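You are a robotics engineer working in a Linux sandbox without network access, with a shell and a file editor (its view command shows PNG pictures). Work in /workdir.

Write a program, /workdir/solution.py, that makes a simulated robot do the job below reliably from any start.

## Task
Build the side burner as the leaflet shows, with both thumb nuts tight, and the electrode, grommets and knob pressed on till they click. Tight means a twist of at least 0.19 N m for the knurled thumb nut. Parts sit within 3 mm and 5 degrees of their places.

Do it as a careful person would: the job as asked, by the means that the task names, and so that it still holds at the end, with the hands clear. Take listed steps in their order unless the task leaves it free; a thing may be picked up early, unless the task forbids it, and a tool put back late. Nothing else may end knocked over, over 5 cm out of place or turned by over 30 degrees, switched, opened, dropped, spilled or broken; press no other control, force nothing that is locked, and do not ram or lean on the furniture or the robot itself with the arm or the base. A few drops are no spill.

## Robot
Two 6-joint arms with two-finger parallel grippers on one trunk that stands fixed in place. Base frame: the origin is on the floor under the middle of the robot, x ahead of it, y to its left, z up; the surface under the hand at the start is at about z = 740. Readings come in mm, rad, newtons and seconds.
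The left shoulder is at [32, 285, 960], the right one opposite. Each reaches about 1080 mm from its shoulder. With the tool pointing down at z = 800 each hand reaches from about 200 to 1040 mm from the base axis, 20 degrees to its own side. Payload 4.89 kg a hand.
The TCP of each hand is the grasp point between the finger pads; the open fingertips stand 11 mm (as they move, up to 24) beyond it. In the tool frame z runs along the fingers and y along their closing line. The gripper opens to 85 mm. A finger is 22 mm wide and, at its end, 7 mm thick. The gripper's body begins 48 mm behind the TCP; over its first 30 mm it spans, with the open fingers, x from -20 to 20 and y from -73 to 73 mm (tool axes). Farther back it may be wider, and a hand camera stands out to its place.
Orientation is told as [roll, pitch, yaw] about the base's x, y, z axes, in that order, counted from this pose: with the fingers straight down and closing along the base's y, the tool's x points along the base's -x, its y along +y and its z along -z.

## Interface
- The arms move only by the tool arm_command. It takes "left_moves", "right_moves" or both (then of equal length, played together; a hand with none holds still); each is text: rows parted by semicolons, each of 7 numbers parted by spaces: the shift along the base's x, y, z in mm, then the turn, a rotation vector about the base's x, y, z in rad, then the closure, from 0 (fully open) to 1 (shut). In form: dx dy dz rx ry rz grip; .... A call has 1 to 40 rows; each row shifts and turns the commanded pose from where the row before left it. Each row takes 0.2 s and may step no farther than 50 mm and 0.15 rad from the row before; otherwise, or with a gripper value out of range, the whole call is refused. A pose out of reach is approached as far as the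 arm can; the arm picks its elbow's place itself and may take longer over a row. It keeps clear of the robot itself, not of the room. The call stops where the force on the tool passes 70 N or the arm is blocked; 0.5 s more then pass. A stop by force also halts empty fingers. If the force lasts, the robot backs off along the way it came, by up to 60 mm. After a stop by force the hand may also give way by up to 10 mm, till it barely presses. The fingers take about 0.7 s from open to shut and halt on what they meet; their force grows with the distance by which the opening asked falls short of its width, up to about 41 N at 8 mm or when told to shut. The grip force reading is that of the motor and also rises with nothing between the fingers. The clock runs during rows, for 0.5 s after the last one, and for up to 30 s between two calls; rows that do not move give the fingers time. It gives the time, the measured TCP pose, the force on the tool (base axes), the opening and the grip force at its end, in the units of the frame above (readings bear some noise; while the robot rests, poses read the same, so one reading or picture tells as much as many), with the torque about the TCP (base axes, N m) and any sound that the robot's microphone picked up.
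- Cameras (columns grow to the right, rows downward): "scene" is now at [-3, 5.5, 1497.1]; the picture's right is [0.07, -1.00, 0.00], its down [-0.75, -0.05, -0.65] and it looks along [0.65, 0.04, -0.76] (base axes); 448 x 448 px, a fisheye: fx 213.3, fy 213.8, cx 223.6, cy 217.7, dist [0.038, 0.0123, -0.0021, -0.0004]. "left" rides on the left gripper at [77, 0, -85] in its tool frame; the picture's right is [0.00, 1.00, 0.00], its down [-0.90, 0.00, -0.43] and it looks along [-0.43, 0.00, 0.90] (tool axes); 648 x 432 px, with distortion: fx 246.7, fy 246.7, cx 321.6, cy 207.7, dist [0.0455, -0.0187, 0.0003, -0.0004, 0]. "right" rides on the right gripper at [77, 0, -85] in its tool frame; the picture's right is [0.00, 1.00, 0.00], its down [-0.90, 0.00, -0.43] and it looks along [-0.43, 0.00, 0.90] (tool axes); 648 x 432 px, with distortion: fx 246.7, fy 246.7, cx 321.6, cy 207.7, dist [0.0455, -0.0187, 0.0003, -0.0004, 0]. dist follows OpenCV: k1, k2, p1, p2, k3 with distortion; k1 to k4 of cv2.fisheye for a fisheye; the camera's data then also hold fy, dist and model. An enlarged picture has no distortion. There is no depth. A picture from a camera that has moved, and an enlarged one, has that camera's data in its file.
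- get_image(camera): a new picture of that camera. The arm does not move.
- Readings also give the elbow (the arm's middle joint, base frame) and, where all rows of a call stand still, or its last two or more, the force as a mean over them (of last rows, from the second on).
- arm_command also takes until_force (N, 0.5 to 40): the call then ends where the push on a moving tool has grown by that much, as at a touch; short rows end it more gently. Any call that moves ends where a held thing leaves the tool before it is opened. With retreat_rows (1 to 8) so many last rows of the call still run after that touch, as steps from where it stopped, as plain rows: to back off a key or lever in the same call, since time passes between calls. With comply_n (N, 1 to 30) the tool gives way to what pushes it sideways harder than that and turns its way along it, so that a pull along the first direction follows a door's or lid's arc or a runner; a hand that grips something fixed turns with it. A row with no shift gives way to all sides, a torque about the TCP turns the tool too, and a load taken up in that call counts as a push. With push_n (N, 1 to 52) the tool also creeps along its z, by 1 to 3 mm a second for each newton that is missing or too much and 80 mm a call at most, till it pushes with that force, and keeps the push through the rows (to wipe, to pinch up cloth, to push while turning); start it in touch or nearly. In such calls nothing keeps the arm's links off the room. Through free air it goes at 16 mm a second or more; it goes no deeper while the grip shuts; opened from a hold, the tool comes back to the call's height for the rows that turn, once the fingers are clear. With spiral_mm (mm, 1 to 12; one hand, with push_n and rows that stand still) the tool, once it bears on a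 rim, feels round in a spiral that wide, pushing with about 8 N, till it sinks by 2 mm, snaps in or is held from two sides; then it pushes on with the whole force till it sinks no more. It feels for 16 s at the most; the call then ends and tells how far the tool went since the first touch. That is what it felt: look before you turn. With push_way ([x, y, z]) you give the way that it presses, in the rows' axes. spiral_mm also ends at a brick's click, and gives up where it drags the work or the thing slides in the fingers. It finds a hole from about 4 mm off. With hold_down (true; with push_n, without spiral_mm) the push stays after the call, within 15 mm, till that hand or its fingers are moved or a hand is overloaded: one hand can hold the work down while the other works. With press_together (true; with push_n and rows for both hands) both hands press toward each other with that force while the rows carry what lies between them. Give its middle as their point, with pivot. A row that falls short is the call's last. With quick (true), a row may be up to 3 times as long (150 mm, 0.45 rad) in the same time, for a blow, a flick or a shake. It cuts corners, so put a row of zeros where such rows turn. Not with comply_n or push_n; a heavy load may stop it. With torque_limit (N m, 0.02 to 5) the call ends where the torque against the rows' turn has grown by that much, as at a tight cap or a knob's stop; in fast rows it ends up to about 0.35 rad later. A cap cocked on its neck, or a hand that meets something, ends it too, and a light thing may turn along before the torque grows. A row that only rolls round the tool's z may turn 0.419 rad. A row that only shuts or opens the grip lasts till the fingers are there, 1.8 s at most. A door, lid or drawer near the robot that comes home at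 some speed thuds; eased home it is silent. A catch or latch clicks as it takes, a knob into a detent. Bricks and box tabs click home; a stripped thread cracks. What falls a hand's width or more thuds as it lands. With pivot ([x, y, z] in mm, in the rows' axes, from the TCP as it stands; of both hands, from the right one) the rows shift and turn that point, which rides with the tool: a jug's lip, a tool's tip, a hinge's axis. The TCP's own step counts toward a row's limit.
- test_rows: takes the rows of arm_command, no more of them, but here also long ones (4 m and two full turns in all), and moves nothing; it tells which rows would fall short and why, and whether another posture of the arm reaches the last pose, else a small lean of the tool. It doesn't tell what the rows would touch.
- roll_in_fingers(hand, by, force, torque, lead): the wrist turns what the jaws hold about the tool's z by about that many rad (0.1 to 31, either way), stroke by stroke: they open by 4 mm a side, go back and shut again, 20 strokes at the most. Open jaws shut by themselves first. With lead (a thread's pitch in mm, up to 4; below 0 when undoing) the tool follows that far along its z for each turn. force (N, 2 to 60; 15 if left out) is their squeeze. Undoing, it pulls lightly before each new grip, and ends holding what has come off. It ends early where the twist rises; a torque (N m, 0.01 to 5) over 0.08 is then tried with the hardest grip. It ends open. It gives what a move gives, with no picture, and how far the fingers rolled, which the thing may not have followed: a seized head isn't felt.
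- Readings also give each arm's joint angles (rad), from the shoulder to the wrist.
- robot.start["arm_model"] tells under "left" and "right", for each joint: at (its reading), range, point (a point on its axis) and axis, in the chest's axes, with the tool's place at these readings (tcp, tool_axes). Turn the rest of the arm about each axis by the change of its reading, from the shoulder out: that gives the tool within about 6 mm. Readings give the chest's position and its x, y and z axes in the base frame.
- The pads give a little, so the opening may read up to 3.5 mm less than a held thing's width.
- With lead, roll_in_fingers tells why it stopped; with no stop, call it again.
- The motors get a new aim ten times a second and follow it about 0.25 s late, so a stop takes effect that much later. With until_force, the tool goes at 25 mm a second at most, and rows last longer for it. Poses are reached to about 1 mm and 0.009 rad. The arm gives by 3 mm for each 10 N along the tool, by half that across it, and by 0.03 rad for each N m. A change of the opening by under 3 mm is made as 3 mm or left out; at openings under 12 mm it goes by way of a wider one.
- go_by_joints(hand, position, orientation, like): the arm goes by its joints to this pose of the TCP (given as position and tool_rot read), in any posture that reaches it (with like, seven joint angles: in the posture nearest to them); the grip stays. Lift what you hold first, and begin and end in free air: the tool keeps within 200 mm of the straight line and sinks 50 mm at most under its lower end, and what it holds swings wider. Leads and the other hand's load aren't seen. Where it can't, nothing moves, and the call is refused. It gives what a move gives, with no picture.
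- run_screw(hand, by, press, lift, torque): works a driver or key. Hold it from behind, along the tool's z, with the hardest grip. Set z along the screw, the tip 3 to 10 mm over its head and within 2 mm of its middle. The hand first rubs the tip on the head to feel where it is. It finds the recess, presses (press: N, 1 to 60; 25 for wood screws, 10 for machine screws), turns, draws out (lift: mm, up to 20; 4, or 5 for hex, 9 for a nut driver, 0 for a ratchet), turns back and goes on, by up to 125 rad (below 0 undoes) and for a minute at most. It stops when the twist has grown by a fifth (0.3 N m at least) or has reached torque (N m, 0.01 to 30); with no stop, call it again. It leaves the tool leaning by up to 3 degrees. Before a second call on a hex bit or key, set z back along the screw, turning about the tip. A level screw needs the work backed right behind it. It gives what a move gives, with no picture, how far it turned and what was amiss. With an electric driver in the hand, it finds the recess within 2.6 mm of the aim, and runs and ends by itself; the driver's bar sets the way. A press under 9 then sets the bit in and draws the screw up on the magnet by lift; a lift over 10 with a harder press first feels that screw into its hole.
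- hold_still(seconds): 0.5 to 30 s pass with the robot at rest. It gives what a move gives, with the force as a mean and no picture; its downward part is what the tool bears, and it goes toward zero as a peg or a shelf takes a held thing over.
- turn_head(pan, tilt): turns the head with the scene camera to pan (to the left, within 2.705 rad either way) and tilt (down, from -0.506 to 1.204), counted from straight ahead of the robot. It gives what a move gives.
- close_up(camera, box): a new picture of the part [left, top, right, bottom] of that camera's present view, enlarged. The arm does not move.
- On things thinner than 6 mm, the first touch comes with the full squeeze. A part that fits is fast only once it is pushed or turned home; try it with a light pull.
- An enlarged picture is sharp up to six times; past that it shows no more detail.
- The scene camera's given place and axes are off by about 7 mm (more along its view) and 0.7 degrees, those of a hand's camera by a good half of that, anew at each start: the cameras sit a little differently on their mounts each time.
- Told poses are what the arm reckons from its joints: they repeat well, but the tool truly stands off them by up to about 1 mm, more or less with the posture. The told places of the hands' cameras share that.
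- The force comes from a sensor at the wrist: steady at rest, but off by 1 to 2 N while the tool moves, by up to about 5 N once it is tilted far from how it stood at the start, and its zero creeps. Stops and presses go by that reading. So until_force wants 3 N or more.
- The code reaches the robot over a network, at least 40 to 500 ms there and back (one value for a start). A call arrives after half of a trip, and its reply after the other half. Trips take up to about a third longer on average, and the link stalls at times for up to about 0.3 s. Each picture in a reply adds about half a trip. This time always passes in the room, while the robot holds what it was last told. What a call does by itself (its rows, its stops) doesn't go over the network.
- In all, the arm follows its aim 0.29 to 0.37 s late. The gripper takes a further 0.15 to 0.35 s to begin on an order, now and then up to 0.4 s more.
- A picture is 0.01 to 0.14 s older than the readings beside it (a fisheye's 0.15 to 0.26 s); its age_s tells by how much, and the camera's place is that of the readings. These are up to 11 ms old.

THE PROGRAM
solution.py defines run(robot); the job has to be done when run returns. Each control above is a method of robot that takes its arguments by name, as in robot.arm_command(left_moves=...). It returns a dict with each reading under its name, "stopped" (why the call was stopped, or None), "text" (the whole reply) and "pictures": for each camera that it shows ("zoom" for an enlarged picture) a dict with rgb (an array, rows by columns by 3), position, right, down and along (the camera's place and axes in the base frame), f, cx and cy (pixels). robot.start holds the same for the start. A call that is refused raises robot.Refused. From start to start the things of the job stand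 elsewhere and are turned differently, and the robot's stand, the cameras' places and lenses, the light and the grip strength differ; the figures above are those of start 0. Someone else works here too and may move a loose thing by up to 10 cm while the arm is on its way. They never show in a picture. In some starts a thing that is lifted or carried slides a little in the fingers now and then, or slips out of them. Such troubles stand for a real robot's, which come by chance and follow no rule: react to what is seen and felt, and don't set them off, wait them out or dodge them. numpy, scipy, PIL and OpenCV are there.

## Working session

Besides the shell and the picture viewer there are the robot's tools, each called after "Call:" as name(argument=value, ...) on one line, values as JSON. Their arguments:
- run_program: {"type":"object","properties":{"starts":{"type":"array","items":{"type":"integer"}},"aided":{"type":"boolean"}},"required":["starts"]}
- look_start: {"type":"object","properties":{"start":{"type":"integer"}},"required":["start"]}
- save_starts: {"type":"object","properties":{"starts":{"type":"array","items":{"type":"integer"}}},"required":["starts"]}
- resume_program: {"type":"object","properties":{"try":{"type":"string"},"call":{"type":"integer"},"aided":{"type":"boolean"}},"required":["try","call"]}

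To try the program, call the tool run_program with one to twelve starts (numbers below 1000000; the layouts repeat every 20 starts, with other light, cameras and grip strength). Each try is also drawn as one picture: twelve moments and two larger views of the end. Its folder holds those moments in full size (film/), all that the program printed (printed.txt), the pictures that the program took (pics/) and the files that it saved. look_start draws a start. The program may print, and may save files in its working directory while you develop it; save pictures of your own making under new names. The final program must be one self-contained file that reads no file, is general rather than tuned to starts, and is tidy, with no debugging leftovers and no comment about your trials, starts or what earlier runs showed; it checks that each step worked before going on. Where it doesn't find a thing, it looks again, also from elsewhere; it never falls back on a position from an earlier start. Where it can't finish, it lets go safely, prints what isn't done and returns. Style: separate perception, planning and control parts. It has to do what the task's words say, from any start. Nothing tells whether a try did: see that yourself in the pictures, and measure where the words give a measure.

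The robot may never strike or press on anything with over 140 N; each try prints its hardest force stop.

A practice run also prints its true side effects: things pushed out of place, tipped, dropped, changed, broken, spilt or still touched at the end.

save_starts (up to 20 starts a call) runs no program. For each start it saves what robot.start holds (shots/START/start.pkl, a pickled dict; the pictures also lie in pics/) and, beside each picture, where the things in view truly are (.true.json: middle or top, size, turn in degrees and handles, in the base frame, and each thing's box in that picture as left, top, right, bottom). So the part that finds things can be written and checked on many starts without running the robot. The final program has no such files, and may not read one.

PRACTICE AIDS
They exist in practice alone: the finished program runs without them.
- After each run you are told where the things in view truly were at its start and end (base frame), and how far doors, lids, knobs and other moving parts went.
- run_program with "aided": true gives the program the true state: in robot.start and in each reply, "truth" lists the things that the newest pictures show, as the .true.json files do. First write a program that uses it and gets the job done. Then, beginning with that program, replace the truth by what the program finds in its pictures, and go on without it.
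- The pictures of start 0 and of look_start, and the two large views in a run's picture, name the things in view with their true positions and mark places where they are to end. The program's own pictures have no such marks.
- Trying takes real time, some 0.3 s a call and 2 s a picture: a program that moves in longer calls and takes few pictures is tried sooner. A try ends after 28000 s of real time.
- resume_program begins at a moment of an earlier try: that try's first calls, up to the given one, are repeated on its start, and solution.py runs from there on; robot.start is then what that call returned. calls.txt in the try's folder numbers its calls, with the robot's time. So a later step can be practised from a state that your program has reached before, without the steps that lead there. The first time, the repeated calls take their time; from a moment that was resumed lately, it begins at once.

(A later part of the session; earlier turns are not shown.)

```bash
cd /workdir/dev; for k in 301 313 311 309 305 315 317 318; do echo "== $k"; W=170 ./lg 023_start$k | grep 'TROUBLE\|NONE\|end real\|left the\|pop' ; done; W=150 ./lg 023_start311 | grep ' pan (\| pan \[\|== transfer' | cut -c1-110 | head -50
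```

```text
== 301
c225 v84 t820 TROUBLE the fingers didn't get the grommet
c231 v86 t827 studied grommet NONE at [454.8 -480.3 749.5] TRUE ((592. -126. 793.) 0 170.) yaw 0.
c235 v88 t833 studied grommet NONE at [454.8 -480.3 749.5] TRUE ((453. -422. 749.) 94 -163.) yaw 0.
c235 v88 t833 TROUBLE the grommet isn't where it was seen
c359 v137 t1099    ~ arm_ push_n=10.0 spiral_mm=3.5 the left went: [-1.2, -0.4, -1.9] | heard: pop, pop
c420 v159 t1231 end real 1518.01 cpu 215.235 MB 561
== 313
c63 v29 t141 TROUBLE the fingers didn't get the burner base
c69 v31 t150 studied burner base NONE at [477.6 117.6 751.0] TRUE ((386. 101. 751.) 0 -25.) yaw 155.633
c73 v33 t161 studied burner base NONE at [477.6 117.6 751.0] TRUE ((386. 101. 751.) 0 -25.) yaw 155.633
c73 v33 t161 TROUBLE the burner base isn't where it was seen
c116 v53 t266 studied thumb nut NONE at [1067.4 -272.3 752.1] TRUE ((725. -333. 752.) 56 159.) yaw 1.692
c120 v55 t275 studied thumb nut NONE at [1067.4 -272.3 752.1] TRUE ((725. -333. 752.) 56 159.) yaw 1.692
c417 v159 t1288 end real 1438.969 cpu 197.972 MB 536
== 311
c277 v108 t867 TROUBLE the pan isn't where it was
c387 v154 t1086 TROUBLE the wind guard doesn't go in
c433 v169 t1198 end real 1401.949 cpu 172.55 MB 542
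== 309
c308 v111 t1058    ~ arm_ stopped in row 10 (left hand): the held thing left the tool; the commanded pose is now the measured one
c308 v111 t1058 TROUBLE the left hand was stopped (stopped in row 10 (left hand): the held thing left the tool; the commanded pose is now the measured one)
c423 v157 t1345 end real 1440.373 cpu 184.823 MB 485
== 305
c62 v29 t144 TROUBLE the fingers met something on their way to the burner base
c68 v31 t152 studied burner base NONE at [590.4 530.6 751.0] TRUE ((625. 480. 751.) 0 127.) yaw 126.163
c72 v33 t163 studied burner base NONE at [590.4 530.6 751.0] TRUE ((625. 480. 751.) 0 127.) yaw 126.163
c72 v33 t163 TROUBLE the burner base isn't where it was seen
c435 v165 t1338 end real 1469.825 cpu 233.574 MB 528
== 315
c334 v124 t1080 end real 1291.194 cpu 133.208 MB 536
== 317
c332 v125 t1079 TROUBLE the fingers met something on their way to the wind guard
c340 v128 t1101 TROUBLE the wind guard has moved
c379 v142 t1195 end real 1389.177 cpu 177.812 MB 527
== 318
c101 v43 t386 TROUBLE the fingers didn't get the thumb nut
c107 v45 t394 studied thumb nut NONE at [565.4 -549.2 747.5] TRUE ((730. -65. 801.) 0 -131.) yaw 0.
c111 v47 t401 studied thumb nut NONE at [565.4 -549.2 747.5] TRUE ((730. -65. 801.) 0 -131.) yaw 0.
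c111 v47 t401 TROUBLE the thumb nut isn't where it was seen
c318 v116 t1044    ~ arm_ stopped in row 21 (right hand): the held thing left the tool; the commanded pose is now the measured one
c318 v116 t1044 TROUBLE the right hand was stopped (stopped in row 21 (right hand): the held thing left the tool; the commanded pose is now the measured one)
c488 v183 t1419 end real 1580.599 cpu 192.326 MB 564
c59 v28 t120 == transfer burner base left cost 3.375 grasp [570.4 270.5 764.3] (0.214 [-0.00519 0.0136 0.0]) p
c68 v32 t142     pan [3.6 -1.4 0.0] -0.009 0.4 [-0.5 1.0 0.0] 0.44
c74 v35 t150     pan [0.6 -1.4 0.0] 0.002 0.38 [-0.4 1.2 0.0] 0.43
c80 v38 t158     pan [0.3 -1.0 0.0] -0.002 0.39 [-0.4 1.1 0.0] 0.42
c89 v41 t179 == transfer thumb nut right cost 6.323 grasp [533.4 -139.2 767.6] (0. [0.0 0.0 0.0]) put [707.4 -
c98 v45 t196     pan [-2.7 0.4 0.0] 0.013 0.42 [-0.4 -0.4 0.0] 0.5
c109 v48 t374 == transfer thumb nut right cost 3.882 grasp [772.6 -338.0 767.6] (0. [0.0 0.0 0.0]) put [710.4 
c118 v52 t393     pan [0.2 0.1 0.0] -0.005 0.46 [0.06 -0.4 0.0] 0.57
c129 v55 t572 == transfer electrode right cost 12.364 grasp [698.4 -460.0 763.6] (-0.455 [0.5 0.9 -0.0]) put [
c138 v59 t592     pan [-0.2 0.3 0.0] 0. 0.41 [-0.2 0.2 0.0] 0.44
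c149 v62 t611 == transfer grommet right cost 4.208 grasp [846.4 -223.5 773.3] (0. [0.0 0.0 0.0]) put [778.6 -4
c158 v66 t627     pan [0.3 0.04 0.0] -0.003 0.41 [-0.3 0.5 0.0] 0.61
c170 v69 t647 == transfer grommet right cost 3.766 grasp [804.9 -295.8 773.3] (0.262 [0.0 0.0 0.0]) put [638.4
c179 v73 t664     pan [0.7 -0.8 0.0] 0.002 0.65 [-0.3 0.02 0.0] 0.83
c191 v76 t684 == transfer grommet right cost 3.175 grasp [477.6 -311.6 773.3] (0.262 [0.0 0.0 0.0]) put [641.3
c200 v80 t704     pan [-0.2 0.4 0.0] 0.001 0.46 [-0.1 -0.1 0.0] 0.63
c212 v83 t726 == transfer grommet right cost 4.889 grasp [481.0 -379.1 773.3] (0. [0.0 0.0 0.0]) put [780.9 96
c221 v87 t748     pan [0.08 -0.4 0.0] 0.001 0.46 [-0.3 0.06 0.0] 0.78
c234 v90 t774 == transfer flame ring left cost 3.359 grasp [564.0 403.4 765.0] (0.324 [-0.0131 0.0116 0.0]) pu
c243 v94 t794     pan [2.9 0.2 0.0] 0.001 0.4 [-0.1 0.2 0.0] 0.39
c251 v97 t808 == transfer burner cap left cost 5.959 grasp [718.0 522.8 764.0] (0.867 [-0.018 0.0153 0.0]) put
c260 v101 t828     pan [-0.09 -0.4 0.0] 0.001 0.44 [-0.09 0.04 0.0] 0.39
c268 v104 t842 == transfer pan support left cost 3.748 grasp [724.4 338.7 804.3] (0.744 [-0.00696 0.00974 0.0]
c277 v108 t867     pan [-0.8 -1.9 0.0] -0.003 0.21 [0.08 0.2 0.0] 0.19
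c321 v127 t946 == transfer pan support left cost 3.771 grasp [725.8 338.1 804.0] (0.753 [-0.00725 0.0107 0.0])
c330 v131 t967     pan [2.2 -4.1 0.0] -0.002 0.4 [-0.0 0.06 0.0] 0.38
c336 v134 t972     pan [-0.01 -0.06 0.0] -0.002 0.38 [0.1 0.06 0.0] 0.39
c345 v137 t992 == transfer wind guard right cost 5.407 grasp [897.7 -265.2 796.7] (0.013 [0.0 0.0 0.0]) put [7
c354 v141 t1017     pan [-2.1 -1.5 0.0] 0.009 0.42 [0.1 -0.4 0.0] 0.42
c365 v144 t1042 == transfer wind guard left cost 3.717 grasp [517.3 107.3 793.0] (-1.591 [-0.00664 0.0127 0.0]
c374 v148 t1065     pan [1.5 3.0 0.0] -0.005 0.34 [0.08 0.1 0.0] 0.35
c380 v151 t1073     pan [-0.03 -0.01 0.0] -0.003 0.34 [-0.1 0.1 0.0] 0.36
c386 v154 t1081     pan [-0.01 -0.2 0.0] 0.001 0.35 [-0.2 0.07 0.0] 0.35
c397 v157 t1105 == transfer wind guard left cost 5.401 grasp [516.4 107.4 792.8] (1.547 [-0.00684 0.0131 0.0])
c407 v161 t1136     pan [-1.4 -1.9 0.0] -0.004 0.34 [-0.04 -0.3 0.0] 0.31
c416 v164 t1158 == transfer knob right cost 8.09 grasp [530.3 -274.6 775.7] (-0.759 [-0.00481 -0.5 0.0]) put [
c425 v168 t1179     pan [-0.6 1.4 0.0] 0.002 0.76 [0.3 0.2 0.0] 0.78
```

```bash
cd /workdir/dev; ls; wc -l src/*.py; ./rg 023_start311 55 95
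```

```text
C.py
S.py
ba1.py
build.py
cam.py
cases
dbg.py
e1.py
e2.py
e3.py
e4.py
e5.py
e6.py
e7.py
e8.py
ed.py
f2.py
fitshape.py
inj.py
k1.py
lg
mkcases.py
mont.py
ov.py
r2.py
r3.py
rect.py
rg
sh.py
sh2.py
src
src_bak1
src_bak2
t1.py
t10.py
t11.py
t12.py
t13.py
t2.py
t3.py
t4.py
t5.py
t6.py
t7.py
t8.py
t9.py
u1.py
u10.py
u2.py
u3.py
u4.py
u5.py
u6.py
u7.py
u8.py
u9.py
v1.py
v2.py
v3.py
w1.py
w2.py
x1.py
x2.py
xl2.py
xlib.py
   123 src/00_base.py
   229 src/10_shapes.py
   148 src/15_kinds.py
   309 src/20_view.py
   478 src/30_find.py
    84 src/50_arm.py
   369 src/60_plan.py
   152 src/70_hand.py
   338 src/80_job.py
  2230 total
c59 v28 studied l base [573.1 271 747.9] moved [1.4 0.2 -3.1] tilt 0.8 yaw 132.2 s 1.0 TRUE [-1.1 -0.0 3.1] 0 -48 (740 762)
c59 v28 == transfer base left cost 3.3 grasp [570.4 270.5 764.3] (0.2 [-0.0 0.0 0]) put [707.1 29.4 817.3] (-0.5 [0 0 0]) seat
c69 v32 touched l d [0.4 0.3 -2.9] r [0.0 0.0 0.0] F [-0.6 0.2 4.1] w 53.9 g [37.3]
c75 v35 touched l d [0.8 0.2 -2.4] r [-0.0 0.0 0.0] F [0.6 0.4 3] w 53.9 g [37.2]
c81 v38 touched l d [0.4 -0.3 -0.8] r [0.0 -0.0 0.0] F [1 0 0.1] w 53.9 g [36.8]
c84 v39 built l base [712.9 27.3 801] moved [0 0 0] tilt 0 yaw 88.6 s 1 TRUE [-2.9 -0.3 0.0] 0 -92 (790 812)
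c89 v41 studied r nut [537.9 -139.2 747.5] moved [0.9 0.3 0] tilt 0 yaw 0 s 1.1 TRUE [0.0 0.2 -0.5] 0 28 (740 755)
c89 v41 == transfer nut right cost 6.3 grasp [533.4 -139.2 767.6] (0 [0 0 0]) put [707.4 -36.8 821.6] (0.5 [0 0 0]) seat
```

```bash
cd /workdir/dev; cat src/80_job.py
```

```text
# ======================================================================================
# The job
# ======================================================================================

SPARE_TRANSFERS = 14                          # for each step
PRESSES = (12.0, 18.0, 23.0, 28.0, 34.0)      # a push fit gets these forces in turn, till it clicks
NUT_TORQUE = 0.3                              # N m


class Builder:
    """Does the leaflet's steps in their order, with one hand at a time while the other one is parked."""

    def __init__(self, robot):
        self.hands = [Hand(robot, side) for side in ("left", "right")]
        self.scene = None
        self.surveys = 0
        self.in_doubt = False   # whether things may lie elsewhere than the scene says

    # ---- Moving about

    def park(self, hand):
        if not hand.parked:
            route = self.scene and Room(self.scene.around()).route(hand.arm, hand.pose, hand.parking, hand.blocks)
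            hand.go(*(route or [hand.pose.shifted(UP * max(0, 950 - hand.pose.p[2])), hand.parking]))
            hand.parked = True

    def call_on(self, hand):
        """Leaves the table to this hand."""
        for other in self.hands:
            if other is not hand:
                self.park(other)

    def travel(self, hand, target):
        self.call_on(hand)
        route = Room(self.scene.around()).route(hand.arm, hand.pose, target, hand.blocks)
        if route is None:
            hand.failed_at.append(target)
            raise Trouble(f"the {hand.side} hand has no way to its next place")
        hand.go(*route)

    # ---- Looking about

    def tour(self, hand, poses):
        """Pictures from poses high over the table."""
        self.call_on(hand)
        hand.asked_opening, views = FULL_OPENING, []
        for pose in filter(None, map(hand.arm.within_reach, poses)):
            route = Room(self.scene.around()).route(hand.arm, hand.pose, pose, hand.blocks) if self.scene else [pose]
            if route:
                hand.go(*route)
                views.append(hand.look())
        return views

    def find_pan(self, views):
        """The bare pan's rough pose from these views, or else from new ones."""
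        more = (view for hand in self.hands for view in self.tour(hand, survey_poses(hand.arm)))
        pan = next(filter(None, map(spot_pan, itertools.chain(views, more))), None)
        if pan is None:
            raise Trouble("the pan isn't to be seen")
        return pan

    def calibrate(self, hand, pan):
        """Finds how the hand's camera sits on its mount. Gives the pan's pose and the views."""
        for _ in range(3):
            views = self.tour(hand, calibration_poses(hand.arm, pan))
            mount, fitted, fits = calibrate(views, pan)
            dbg('calibrated', hand.side, mount.p, turn_of(mount.R), fitted.p, fitted.yaw, np.array(fits) * 10)  #D
            if len(fits) > 4 and min(fits) > 0.15:
                hand.mount = mount
                return fitted, views
            pan = self.find_pan(views[::-1])
        raise Trouble(f"the {hand.side} camera doesn't show the pan well")

    def prepare(self):
        """Calibrates the cameras on the pan and finds all things."""
        pan, close, wide = self.find_pan([hand.first_view for hand in self.hands]), [], []
        for hand in self.hands:
            pan, of_pan = self.calibrate(hand, pan)
            of_table = self.tour(hand, survey_poses(hand.arm))
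            hand.table_tint = table_tint_in(of_table)
            for view in of_pan + of_table:
                view.table_tint = hand.table_tint
            close, wide = close + of_pan, wide + of_table
        self.scene = Scene(pan)
        self.scene.others.append(find_leaflet(wide, pan))
        self.scene.table = take_stock(self.scene, close + wide)
        find_things(self.scene, self.scene.table)
        dbg_scene(self.scene)  #D

    def survey(self):
        """Looks over the table anew, for the things that aren't where they were."""
        views = []
        for hand in sorted(self.hands, key=lambda hand: hand.parked):
            poses = pan_poses(hand.arm, self.scene.pan.pose, self.surveys) + survey_poses(hand.arm, self.surveys)
            views += self.tour(hand, poses)
        self.surveys, self.in_doubt = self.surveys + 1, False
        table, mistaken = take_stock(self.scene, views), []
        for _ in range(4):
            wrong = [thing for thing in find_things(self.scene, table, mistaken) if not self.study(thing)]
            mistaken += wrong
            if not wrong:
                break
        dbg_scene(self.scene)  #D

    def hand_near(self, thing):
        return min(self.hands, key=lambda hand: norm(thing.middle - hand.arm.hub) + 100 * hand.parked)

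    def close_views(self, hand, thing, border):
        """Enlarged pictures of the thing, from two directions."""
        hand.asked_opening = FULL_OPENING
        for pose in viewpoints(hand, thing, self.scene.around(thing), 2):
            self.travel(hand, pose)
            yield hand.look(thing.skin, border)

    def study(self, thing, hand=None):
        """Looks closely at a loose part, if need be also around it, to update its pose. Tells whether it is there."""
        hand = hand or self.hand_near(thing)

        def found_within(span):
            views = list(self.close_views(hand, thing, span + 4))
            found = examine(thing, views, self.scene, span) if views else None
            dbg_thing('studied', hand, thing, found)  #D
            thing.pose = found.pose if found else thing.pose
            return bool(found)

        there = found_within(10) or (found_within(40) and found_within(10))
        if not there:
            self.scene.others.remove(thing)
        return there

    # ---- Handling

    def consider(self, thing, plan):
        """The transfer that plan gives for the thing, once the hand that is to make it has looked at it closely."""
        hand = self.hand_near(thing)
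        for _ in self.hands:
            if not self.study(thing, hand):
                self.in_doubt = True
                raise Trouble(f"the {thing.kind.name} isn't where it was seen")
            transfer = plan(self.hands, self.scene, thing)
            if transfer is None or transfer.hand is hand:
                break
            hand = transfer.hand
        return transfer

    def choose(self, step):
        """The next transfer that brings a part nearer to one of the step's free seats, or makes room for that."""
        scene, kind = self.scene, step[0].kind
        if self.in_doubt or not scene.loose(kind):
            self.survey()
        pairs = sorted((min(((norm(thing.pose.p - scene.pan.pose(seat.pose.p)), thing, seat)
                             for seat in scene.free(step)), key=lambda pair: pair[0]) for thing in scene.loose(kind)),
                       key=lambda pair: pair[0])
        for _, thing, seat in pairs:
            plans = [(thing, functools.partial(plan_step, seat=seat))]
            plans += [(neighbour, plan_aside) for neighbour in neighbours(thing, scene)]
            transfer = next(filter(None, itertools.starmap(self.consider, plans)), None)
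            if transfer:
                return transfer
        self.in_doubt = True
        raise Trouble(f"no {kind.name} is to be seen within reach")

    def take(self, transfer):
        """Grips the part."""
        hand, thing, handle = transfer.hand, transfer.thing, transfer.handle
        back = run_up(thing.pose @ transfer.hold)
        hand.asked_opening = handle.opening
        self.travel(hand, (thing.pose @ transfer.hold).shifted(back))
        shift = confirm(thing, hand.look(thing.skin), self.scene.around(thing))
        if shift is None:
            hand.failed_at.append(hand.pose)
            raise Trouble(f"the {thing.kind.name} has moved")
        thing.pose = thing.pose.shifted(shift)
        grasp = thing.pose @ transfer.hold
        if hand.feel(grasp.shifted(0.5 * back), grasp, 20.0):
            hand.failed_at.append(grasp)
            raise Trouble(f"the fingers met something on their way to the {thing.kind.name}")
        hand.set_opening(max(0.0, handle.width - handle.give - thing.kind.squeeze))
        dbg_hand('gripped', hand, grasp)  #D
        if not hand.grips() or hand.opening > handle.width + 4:
            hand.failed_at.append(grasp)
            raise Trouble(f"the fingers didn't get the {thing.kind.name}")
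        self.scene.others.remove(thing)
        hand.kind, hand.hold, hand.snapped = thing.kind, transfer.hold, False

    def check_hold(self, hand):
        """Looks at how the part sits in the fingers."""
        if hand.grips():
            view = hand.look(hand.held.skin, 8)
            seen = held_pose(hand.held, view, self.scene.around())
            dbg_thing('held', hand, hand.held, seen and Thing(hand.kind, seen))  #D
            if seen:
                hand.hold = seen.inverse() @ view.tool
        if not hand.grips():
            raise Trouble(f"the {hand.kind.name} has left the fingers")

    def carry(self, hand, goal, target):
        """Carries the part over its target and looks at both. Gives the tool's pose at which the part is there."""
        scene = self.scene
        hand.go(hand.pose.shifted(UP * LIFT), speed=100)
        self.travel(hand, (target @ hand.hold).shifted(UP * goal.rise))
        self.check_hold(hand)
        if goal.seat:
            views = hand.look(), hand.look(target(hand.kind.shape.skin), 35)
            pan = track_pan(scene, *views, [hand.held, *scene.others])
            if pan is None:
                self.in_doubt = True
                raise Trouble("the pan isn't where it was")
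            target = pan @ scene.pan.pose.inverse() @ target
            scene.pan.pose = pan
        return target @ hand.hold

    def insert(self, hand, seat, home):
        """Lowers the held part till it has entered its seat. Tells whether it has."""
        def gap():
            return hand.measured.p[2] - home.p[2]

        home = dbg_disturb(home)  #D
        touched = hand.feel(home.shifted(UP * (seat.depth + 3)), home.shifted(UP * -5))
        dbg_hand('touched', hand, home)  #D
        if not touched or not hand.grips() or gap() > seat.depth + 4:
            return False
        if gap() > seat.free_gap:
            hand.push(10.0, spiral_mm=3.5)
            dbg_hand('spiral', hand, home)  #D
            hand.push(2.0)
            dbg_hand('eased', hand, home)  #D
        return gap() <= seat.free_gap

    def fix(self, hand, seat):
        """Screws or presses home a part that has entered its seat. Tells whether it is then as fast as it should be."""
        if seat.fixing == "screw":
            hand.kind = None
            return any(hand.screw(STUD_PITCH, NUT_TORQUE) for _ in range(5))
        if seat.fixing == "press":
            for force in PRESSES:
                if not hand.snapped:
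                    hand.push(force)
            hand.push(2.0)
            hand.snapped = hand.snapped or hand.tug()
            return hand.snapped
        return True

    def put(self, transfer):
        """Brings the held part into its seat."""
        hand, scene, seat = transfer.hand, self.scene, transfer.goal.seat
        in_pan = scene.pan.pose.inverse() @ transfer.target
        fixed = scene.has_entered(transfer.thing, seat) and self.fix(hand, seat)
        for _ in range(3):
            if hand.kind and not fixed:
                home = self.carry(hand, transfer.goal, scene.pan.pose @ in_pan)
                fixed = self.insert(hand, seat, home) and self.fix(hand, seat)
        if hand.kind and not fixed:
            hand.failed_at.append(hand.pose)
            raise Trouble(f"the {seat.kind.name} doesn't go in")
        hand.let_go(max(transfer.handle.opening, hand.opening))
        part = Thing(seat.kind, scene.pan.pose @ in_pan)
        scene.others.append(part)
        views = itertools.chain([hand.look(part.skin, 10)], self.close_views(hand, part, 10))
        dbg_thing('built', hand, part, part)  #D
        fixed = fixed and (hand.snapped or seat.fixing != "press")
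        if not fixed or not any(sits(part, view, scene.around(part)) for view in views):
            raise Trouble(f"the {seat.kind.name} doesn't sit as it should")
        scene.others.remove(part)
        scene.filled.append(seat)

    def set_down(self, hand, home):
        """Lowers the held part till it rests, which it should with the tool at home, and lets go of it."""
        hand.feel(home.shifted(UP * 3), home.shifted(UP * -8))
        dbg_hand('set down', hand, home)  #D
        part = hand.held
        hand.let_go(hand.opening + 12)
        self.scene.others.append(part)

    def recover(self, transfer):
        """Frees the hand after a trouble: a held part goes back to where it came from, or else straight down."""
        hand, origin = transfer.hand, transfer.thing.pose
        with contextlib.suppress(Trouble):
            if hand.kind and hand.grips():
                self.set_down(hand, self.carry(hand, Goal({origin: 0.0}), origin))
        if hand.kind:
            self.in_doubt, self.scene.lost = True, hand.held
        with contextlib.suppress(Trouble):
            if hand.kind and hand.grips():
                floor = hand.pose.shifted(UP * (TABLE_Z - 5 - hand.held.skin[:, 2].min()))
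                hand.feel(floor.shifted(UP * 10), floor)
        with contextlib.suppress(Trouble):
            if hand.kind or hand.pose.p[2] < (origin @ transfer.hold).p[2] + LIFT:
                hand.let_go(min(FULL_OPENING, max(transfer.handle.opening, hand.opening + 5)))

    def advance(self, step):
        """Makes one transfer for the step."""
        transfer = None
        try:
            dbg_checkpoint(self)  #D
            transfer = self.choose(step)
            dbg_transfer(transfer)  #D
            self.take(transfer)
            if transfer.goal.seat:
                self.put(transfer)
            else:
                self.set_down(transfer.hand, self.carry(transfer.hand, transfer.goal, transfer.target))
        except Trouble as trouble:
            print(f"Trying anew, as {trouble}.")  #F
            dbg('TROUBLE', trouble)  #D
            if transfer:
                self.recover(transfer)

    def complete(self, step):
        """Fills the step's seats. Tells whether that worked."""
        for hand in self.hands:
            hand.failed_at.clear()
        for _ in range(SPARE_TRANSFERS + 2 * len(step)):
            if self.scene.free(step):
                self.advance(step)
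        return not self.scene.free(step)

    def build(self):
        """Gives the seats that are left without their part."""
        seats = [seat for step in STEPS for seat in step]
        try:
            self.prepare()
            all(map(self.complete, STEPS))
            for hand in self.hands:
                self.park(hand)
        except Trouble as trouble:
            print(f"Giving up, as {trouble}.")
        return self.scene.free(seats) if self.scene else seats


def run(robot):
    builder = Builder(robot)  #F
    builder = dbg_builder(robot)  #D
    left = builder.build()
    print("Not done: " + ", ".join(seat.kind.name for seat in left) if left else "The burner is built.")
    dbg_end()  #D
```

```bash
cd /workdir/dev; cat src/00_base.py src/15_kinds.py src/50_arm.py src/70_hand.py
```

```text
"""Builds the side burner as its leaflet shows.

Lengths are in mm, angles in rad, forces in N, all in the robot's base frame unless said otherwise.
The file has four parts: the things' shapes, perception, planning and control; the job comes last.
"""
import contextlib
import functools
import itertools
import math
import re
from dataclasses import dataclass, replace

import cv2
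import numpy as np
from scipy.spatial.distance import cdist
from scipy.spatial.transform import Rotation

# ======================================================================================
# Geometry
# ======================================================================================

EX, EY, UP = np.eye(3)
TOOL_DOWN = np.diag([-1.0, 1.0, -1.0])


def vec(*values):
    return np.array(values, float)


def norm(v):
    return float(np.linalg.norm(v))


def unit(v):
    v = np.asarray(v, float)
    return v / np.maximum(np.linalg.norm(v, axis=-1, keepdims=True), 1e-12)


def turn(rotvec):
    return cv2.Rodrigues(np.asarray(rotvec, float))[0]


def turn_of(matrix):
    return Rotation.from_matrix(matrix).as_rotvec()


def spin(angle):
    return turn(UP * angle)


def heading(angle):
    return vec(math.cos(angle), math.sin(angle), 0)


def bearing(v):
    return math.atan2(v[1], v[0])


def all_round(count):
    return np.arange(count) * 2 * math.pi / count


def wrap(angle, period=2 * math.pi):
    return (angle + period / 2) % period - period / 2


def swing(a, b):
    """The rotation vector that takes the unit vector a to b by the shortest way."""
    axis = np.cross(a, b)
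    if norm(axis) < 1e-9:
        return np.zeros(3) if a @ b > 0 else math.pi * unit(np.cross(a, EX + 0.1 * EY))
    return unit(axis) * math.atan2(norm(axis), a @ b)


class Pose:
    """A rigid transform: the place p and the axes R of a frame."""

    def __init__(self, p=(0, 0, 0), R=None):
        self.p = np.array(p, float)
        self.R = np.eye(3) if R is None else np.array(R, float)

    def __call__(self, points):
        return np.asarray(points, float) @ self.R.T + self.p

    def __matmul__(self, other):
        return Pose(self(other.p), self.R @ other.R)

    def local(self, points):
        return (np.asarray(points, float) - self.p) @ self.R

    def inverse(self):
        return Pose(-self.p @ self.R, self.R.T)

    def shifted(self, shift):
        return Pose(self.p + shift, self.R)

    def nudged(self, twist, pivot=(0, 0, 0)):
        """Shifted by twist[:3] and turned by twist[3:] about the pivot, a point of its own frame."""
        R = turn(twist[3:]) @ self.R
        return Pose(self(pivot) + twist[:3] - R @ pivot, R)

    @property
    def axis(self):
        return self.R[:, 2]

    @property
    def yaw(self):
        return bearing(self.R[:, 0])

    @property
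    def tilt(self):
        return math.acos(np.clip(self.R[2, 2], -1, 1))


def tool_axes(yaw, lean=(0, 0, 0)):
    """The tool's axes: fingers down, turned by yaw, then leant by a level rotation vector."""
    return turn(lean) @ spin(yaw) @ TOOL_DOWN


def yaw_and_lean(R):
    lean = swing(-UP, R[:, 2])
    return bearing((turn(-lean) @ R @ TOOL_DOWN)[:, 0]), lean



@dataclass(frozen=True, eq=False)
class Handle:
    """Where a thing can be gripped: across the y of frame, between two heights of that frame."""
    frame: Pose
    width: float
    low: float
    high: float
    length: float = 3.0   # of the patch that a pad can touch, along the frame's x
    cost: float = 0.0
    slack: float = 10.0   # by how much the fingers open wider than the width
    give: float = 0.0     # by how much the width may shrink as the thing turns between the closing fingers

    @property
    def opening(self):
        return max(self.width + self.slack, 15.0)


def round_handles(width, low, high, rib_cost=0.0):
    """Handles all round a turned part; rib_cost is for those that put a pad on a rib on its x axis."""
    return tuple(Handle(Pose(R=spin(angle)), width, low, high, cost=rib_cost * (abs(math.sin(angle)) > 0.8))
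                 for angle in all_round(24))


def flat_handles(places, width, low, high):
    """Handles on straight walls; places holds each one's direction, distance from the origin and cost."""
    return tuple(Handle(Pose(distance * heading(angle), spin(angle + flip)), width, low, high, 16.0, cost)
                 for angle, distance, cost in places for flip in (0, math.pi))


@dataclass(frozen=True, eq=False)
class Kind:
    """A kind of thing: what it looks like, how many there are and where it can be gripped."""
    name: str
    shape: Shape
    colour: str             # None: it has no colour to go by
    count: int = 1
    sameness: int = 0       # in how many turns about its axis it looks the same; 0: round
    rests: tuple = (0.0,)   # the tilts at which it may come to rest on a level top
    leans: tuple = ()       # tilts that stand for all those at which it may lean on something
    shiny: bool = False     # shows its colour only on top
    handles: tuple = ()
    squeeze: float = 12.0   # by how much the opening asked falls short of its width

    def middle(self):
        return (self.shape.skin.min(0) + self.shape.skin.max(0)) / 2

    def radius(self):
        return float(np.linalg.norm(self.shape.skin - self.middle, axis=1).max())


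TUMBLING = dict(rests=(0.0, math.pi / 2, math.pi), leans=(0.5, 1.0, 2.1, 2.6))
TIPPING = (0.22, 0.44, 0.66)
PAN_KIND = Kind("pan", PAN, "pale", sameness=1)
BOARD_KIND = Kind("parts board", BOARD, "wood", sameness=1)
LEAFLET_KIND = Kind("leaflet", LEAFLET, "pale", sameness=1)
BASE_KIND = Kind("burner base", BASE, "pale", sameness=2, rests=(0.0, math.pi), leans=(*TIPPING, 1.57, 2.7),
                 handles=round_handles(54, 6, 22))
NUT_KIND = Kind("thumb nut", NUT, "pale", 2, shiny=True, handles=round_handles(24.5, 4, 14.5), **TUMBLING)
ELECTRODE_KIND = Kind("electrode", ELECTRODE, "pale", handles=round_handles(12, 9, 31.5), **TUMBLING)
GROMMET_KIND = Kind("grommet", GROMMET, "red", 4, handles=round_handles(18, 7, 19), squeeze=8.0, **TUMBLING)
RING_KIND = Kind("flame ring", RING, "brass", handles=round_handles(57, 6, 18), **TUMBLING)
CAP_KIND = Kind("burner cap", CAP, "dark", handles=round_handles(58, 6, 13), **TUMBLING)
SUPPORT_KIND = Kind("pan support", SUPPORT, "dark", sameness=4, leans=TIPPING,
                    handles=flat_handles([(math.pi / 4 + k * math.pi / 2, 32, 0) for k in range(4)], 6, 44, 55))
GUARD_KIND = Kind("wind guard", GUARD, None, 2, sameness=1, leans=(*TIPPING, 0.9),
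                  handles=flat_handles([(angle, distance, cost) for angle in (0, math.pi / 2) for distance, cost
                                        in ((28, 0), (45, 1), (65, 3), (88, 9))], 1.5, 33, 55))
KNOB_KIND = Kind("knob", KNOB, "dark", handles=round_handles(38, 5, 24, rib_cost=4.0), **TUMBLING)
PART_KINDS = (BASE_KIND, NUT_KIND, ELECTRODE_KIND, GROMMET_KIND, RING_KIND, CAP_KIND, SUPPORT_KIND, GUARD_KIND,
              KNOB_KIND)


@dataclass(eq=False)
class Thing:
    kind: Kind
    pose: Pose
    score: float = 1.0

    @property
    def middle(self):
        return self.pose(self.kind.middle)

    @property
    def skin(self):
        return self.pose(self.kind.shape.skin)


@dataclass(frozen=True, eq=False)
class Seat:
    """A part's place in the pan's frame."""
    kind: Kind
    pose: Pose
    depth: float        # how far above that place the part first meets what it goes on
    floor: float        # the height, in the part's frame, that the fingers have to keep above
    fixing: str = "rest"
    turns: int = 24     # in how many turns about its axis it may go in
    free_gap: float = 2.5   # a touch higher above that place than this means that the part hasn't found its way in


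STEPS = [
    [Seat(BASE_KIND, Pose(), STUD_HEIGHT, 6.0, turns=2)],
    [Seat(NUT_KIND, Pose(stud + UP * 4), STUD_HEIGHT - 4, 3.0, "screw", free_gap=8.3) for stud in STUDS],
    [Seat(ELECTRODE_KIND, Pose(ELECTRODE_HOLE - UP * 9), 9.0, 11.0, "press", free_gap=4.0)],
    [Seat(GROMMET_KIND, Pose(hole - UP * 7), 7.0, 9.0, "press", free_gap=3.5) for hole in GROMMET_HOLES],
    [Seat(RING_KIND, Pose(UP * 16), 6.0, 7.0)],
    [Seat(CAP_KIND, Pose(UP * 28), 6.0, 7.0)],
    [Seat(SUPPORT_KIND, Pose(UP * 4.5), 7.5, 40.0, turns=4)],
    [Seat(GUARD_KIND, Pose(GUARD_CORNER * (side, 1, 1), spin(angle)), 12.0, 30.0, turns=1)
     for side, angle in ((1, math.pi), (-1, -math.pi / 2))],
    [Seat(KNOB_KIND, Pose(STEM + UP * 3), 14.0, 6.0, "press", turns=1, free_gap=5.0)],
]


class Scene:
    """What is known of the things on the table."""

    def __init__(self, pan):
        self.pan = Thing(PAN_KIND, pan)
        self.others = []    # the leaflet, the board and the loose parts
        self.filled = []    # the seats that have their part
        self.lost = None    # the last part that left the fingers, where it was then
        self.table = None   # the map of the table as it was at first

    @property
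    def built(self):
        return [Thing(seat.kind, self.pan.pose @ seat.pose) for seat in self.filled]

    def around(self, thing=None):
        """All things but this one."""
        return [other for other in (self.pan, *self.built, *self.others) if other is not thing]

    def loose(self, kind):
        return [thing for thing in self.others if thing.kind is kind]

    def free(self, seats):
        return [seat for seat in seats if seat not in self.filled]

    def has_entered(self, thing, seat):
        """Whether the thing stands in the seat, and may be partly or wholly fixed there."""
        x, y, z = (self.pan.pose @ seat.pose).local(thing.pose.p)
        return seat.fixing != "rest" and math.hypot(x, y) < 2.5 and z < seat.free_gap and thing.pose.tilt < 0.15

    def missing(self, kind):
        return max(0, kind.count - len(self.loose(kind)) - sum(seat.kind is kind for seat in self.filled))

# ======================================================================================
# Planning
# ======================================================================================

LEAST_CLEARANCE = 1.5
LINK_RADIUS = 70.0
LIFT = 30.0         # how far a part is lifted before it is carried off
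HOVER = 22.0        # how far above its first touch a part is held for a last look
TIPPED = 1.26       # a flat part that is let go on its rim at this tilt sinks onto its underside
CROSSING = 290.0    # how far a hand may go over to the other one's side


class Arm:
    """One arm's kinematics, in the posture family that it starts in."""

    def __init__(self, model, chest):
        moving = [k for k, axis in enumerate(model["axis"]) if norm(axis) > 0.5]
        self.rest = np.array(model["at"])[moving]
        self.limits = np.array(model["range"])[moving]
        self.points = chest(np.array(model["point"])[moving])
        self.axes = unit(np.array(model["axis"])[moving] @ chest.R.T)
        self.tool = chest @ Pose(model["tcp"], np.array(model["tool_axes"]).T)
        self.hub = self.points[0]
        self.side = math.copysign(1, self.hub[1])

    def forward(self, joints):
        """The tool's pose, and each joint's point and axis."""
        moved, points, axes = Pose(), [], []
        for point, axis, angle in zip(self.points, self.axes, joints - self.rest):
            points.append(moved(point))
            axes.append(moved.R @ axis)
            R = turn(axis * angle)
            moved = moved @ Pose(point - R @ point, R)
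        return moved @ self.tool, np.array(points), np.array(axes)

    def joints_for(self, pose, margin=0.06):
        """The joint angles that reach the pose with some room left at every joint, or None."""
        if pose.p[1] * self.side < -CROSSING or norm(pose(UP * -242) - self.hub) > 980:
            return None
        joints = self.rest.copy()
        slew = wrap(bearing(pose.p - self.hub) - bearing(self.tool.p - self.hub))
        joints[0] += slew * self.axes[0, 2]
        joints[5] += (yaw_and_lean(pose.R)[0] - yaw_and_lean(self.tool.R)[0] - slew) * self.axes[5, 2]
        for _ in range(25):
            tool, points, axes = self.forward(joints)
            error = np.r_[(pose.p - tool.p) / 300, turn_of(pose.R @ tool.R.T)]
            if norm(error) < 5e-4:
                joints[5] = wrap(joints[5])
                free = np.minimum(joints - self.limits[:, 0], self.limits[:, 1] - joints)
                cramped = not 0.4 < joints[4] < 2.5 or (joints[1] > 0.9 and points[3, 0] < 340 and points[3, 2] < 870)
                return joints if free.min() > margin and (margin < 0 or free[2] > 0.2 and not cramped) else None
            slopes = np.c_[np.cross(axes, tool.p - points) / 300, axes].T
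            step = np.linalg.solve(slopes.T @ slopes + 1e-3 * np.eye(6), slopes.T @ error)
            joints += step * min(1, 0.5 / np.abs(step).max())
        return None

    def within_reach(self, pose):
        """The pose, drawn toward the shoulder as far as the arm needs; None if that doesn't help."""
        inward = unit((self.hub - pose.p) * (1, 1, 0))
        nearer = (pose.shifted(inward * distance) for distance in range(0, 200, 10))
        return next((near for near in nearer if self.joints_for(near) is not None), None)

    def unwound_yaw(self, pose):
        """The tool's yaw, counted on so that a steady change between two poses stays in the wrist's range."""
        yaw = yaw_and_lean(pose.R)[0]
        joints = self.joints_for(pose, -0.2)
        if joints is None:
            return yaw
        rough = yaw_and_lean(self.tool.R)[0] + ((joints - self.rest) * self.axes[:, 2])[[0, 5]].sum()
        return rough + wrap(yaw - rough)

    def path(self, start, end, step=45.0, turn_step=0.13):
        """Poses along the straight line from start to end, easing in and out."""
        yaws = vec(self.unwound_yaw(start), self.unwound_yaw(end))
        if norm(turn_of(end.R @ start.R.T)) < 0.3 and abs(yaws[1] - yaws[0]) > 4 and norm(end.p - start.p) < 20:
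            yaws[1] = yaws[0] + wrap(yaws[1] - yaws[0])
        leans = [yaw_and_lean(pose.R)[1] for pose in (start, end)]
        length = max(norm(end.p - start.p) / step, (abs(yaws[1] - yaws[0]) + norm(leans[1] - leans[0])) / turn_step)
        count = max(1, math.ceil(length))
        speeds = np.r_[0.5, np.ones(count - 1), 0.5] if count > 1 else np.ones(1)
        return [Pose(start.p + part * (end.p - start.p),
                     tool_axes(yaws[0] + part * (yaws[1] - yaws[0]), leans[0] + part * (leans[1] - leans[0])))
                for part in np.cumsum(speeds) / speeds.sum()]


# ======================================================================================
# Control
# ======================================================================================

TOUCH = 5.0   # the force that counts as a touch


class Trouble(Exception):
    """Something didn't go as planned; the step is tried anew."""


class Hand:
    """One arm with its gripper and camera. Its pose is kept in the frame of its camera's told places."""

    def __init__(self, robot, side):
        start = robot.start
        self.robot, self.side, self.reply = robot, side, start
        self.arm = Arm(start["arm_model"][side], Pose(start["chest position"], np.array(start["chest axes"]).T))
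        self.lens, self.mount, self.table_tint = start["pictures"][side], Pose(), None
        self.first_view = View(self.lens, self.opening, self.mount, None)
        self.pose, self.asked_opening = self.first_view.tool, FULL_OPENING
        self.offset = self.pose.p - self.reading("position")
        self.parking, self.parked = Pose((400, self.arm.side * 540, 1020), tool_axes(0)), False
        self.kind = self.hold = None   # of the part in the fingers; hold is the tool's pose in that part's frame
        self.snapped = False           # whether the last sound of a push fit was that of its going home
        self.failed_at = []            # poses that the planner is to shun

    # ---- Readings

    def reading(self, name):
        return np.array(self.reply[f"{self.side}_{name}"], float)

    @property
    def opening(self):
        return float(self.reading("gripper_width"))

    @property
    def measured(self):
        axes = Rotation.from_euler("xyz", self.reading("tool_rot")).as_matrix() @ TOOL_DOWN
        return Pose(self.reading("position") + self.offset, axes)

    @property
    def held(self):
        return Thing(self.kind, self.measured @ self.hold.inverse())

    @property
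    def blocks(self):
        load = load_blocks(self.kind, self.hold) if self.kind else []
        return hand_blocks(*sorted((self.opening, self.asked_opening), reverse=True)) + load

    def grips(self):
        """Whether something keeps the fingers from closing as far as they were asked to."""
        return self.opening > self.asked_opening + 1.2

    # ---- Orders

    def order(self, control, **arguments):
        try:
            self.reply = getattr(self.robot, control)(**arguments)
        except self.robot.Refused as refusal:
            self.pose = self.measured
            raise Trouble(f"the robot refused an order: {refusal}") from refusal
        for sound in re.findall(r"snap|pop", "".join(re.findall(r"heard:.*", self.reply["text"]))):
            self.snapped = sound == "snap"

    def follow(self, poses, **options):
        """Moves through the poses, one row each. Tells why it stopped, or None."""
        closure = min(1.0, max(0.0, 1 - self.asked_opening / FULL_OPENING))
        self.parked = False
        for first in range(0, len(poses), 40):
            rows = []
            for pose in poses[first:first + 40]:
                step = (*(pose.p - self.pose.p), *turn_of(pose.R @ self.pose.R.T), closure)
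                rows.append(" ".join(f"{x:.5f}" for x in step))
                self.pose = pose
            self.order("arm_command", **{f"{self.side}_moves": ";".join(rows)}, **options)
            short = "out of reach" in self.reply["text"]
            if short or self.reply["stopped"] or "push_n" in options:
                self.pose = self.measured
            if short:
                self.failed_at.append(poses[-1])
                raise Trouble(f"the {self.side} hand fell short of a pose")
            if self.reply["stopped"]:
                return self.reply["stopped"]
        return None

    def go(self, *targets, speed=None):
        """A move through free air; a gentler one with a part in the fingers."""
        step = 0.2 * (speed or (120.0 if self.kind else 200.0))
        poses = [pose for start, end in zip((self.pose, *targets), targets) for pose in self.arm.path(start, end, step)]
        stop = self.follow(poses)
        if stop:
            raise Trouble(f"the {self.side} hand was stopped ({stop})")

    def feel(self, near, end, speed=8.0):
        """Goes by way of near to end, the last stretch at speed, till it touches something. Tells whether it did."""
        poses = self.arm.path(self.pose, near, 5.0, 0.05) + self.arm.path(near, end, speed * 0.2, 0.05)
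        return self.follow(poses, until_force=TOUCH) is not None

    def push(self, force, **options):
        """Pushes straight down with this force, which stays till the next order."""
        self.follow([self.pose] * 5, push_n=force, push_way=[0.0, 0.0, -1.0], **options)

    def tug(self):
        """Pulls lightly at what the fingers hold. Tells whether it is fast."""
        fast = self.feel(self.pose.shifted(UP), self.pose.shifted(UP * 6), 5.0)
        if fast:
            self.push(2.0)
        return fast

    def screw(self, pitch, torque):
        """Turns what the fingers hold for some strokes. Tells whether it has come tight."""
        self.order("roll_in_fingers", hand=self.side, by=31.0, lead=pitch, torque=torque)
        self.pose, self.asked_opening = self.measured, self.opening
        return "rose to the torque" in self.reply["text"]

    def set_opening(self, opening):
        self.asked_opening = opening
        self.follow([self.pose])

    def let_go(self, opening):
        """Opens the fingers and draws them back."""
        self.kind = self.hold = None
        self.set_opening(opening)
        back = self.pose.shifted(run_up(self.pose))
        self.go(self.arm.within_reach(back) or back, speed=100)

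    # ---- Pictures

    def camera_at(self, tool, opening):
        return Camera(self.lens, tool, opening, self.mount)

    def look(self, points=None, border=4.0):
        """A picture; with points, an enlarged one of them."""
        if points is None:
            picture = self.robot.get_image(camera=self.side)["pictures"][self.side]
        else:
            camera = self.camera_at(self.pose, self.opening)
            pixels = camera.project(points)
            pad = border / float(camera.pixel_size(np.mean(points, 0)))
            low, high = pixels.min(0) - pad, pixels.max(0) + pad
            half = camera.size / 2 * np.clip(((high - low) / camera.size).max(), 1 / 6, 1)
            middle = np.clip((low + high) / 2, half, camera.size - half)
            box = [int(round(x)) for x in (*(middle - half), *(middle + half))]
            picture = self.robot.close_up(camera=self.side, box=box)["pictures"]["zoom"]
        view = View(picture, self.opening, self.mount, self.table_tint)
        dbg_view(self, picture)  #D
        self.pose = view.tool
        self.offset = (self.offset + self.pose.p - self.reading("position")) / 2
        return view
```

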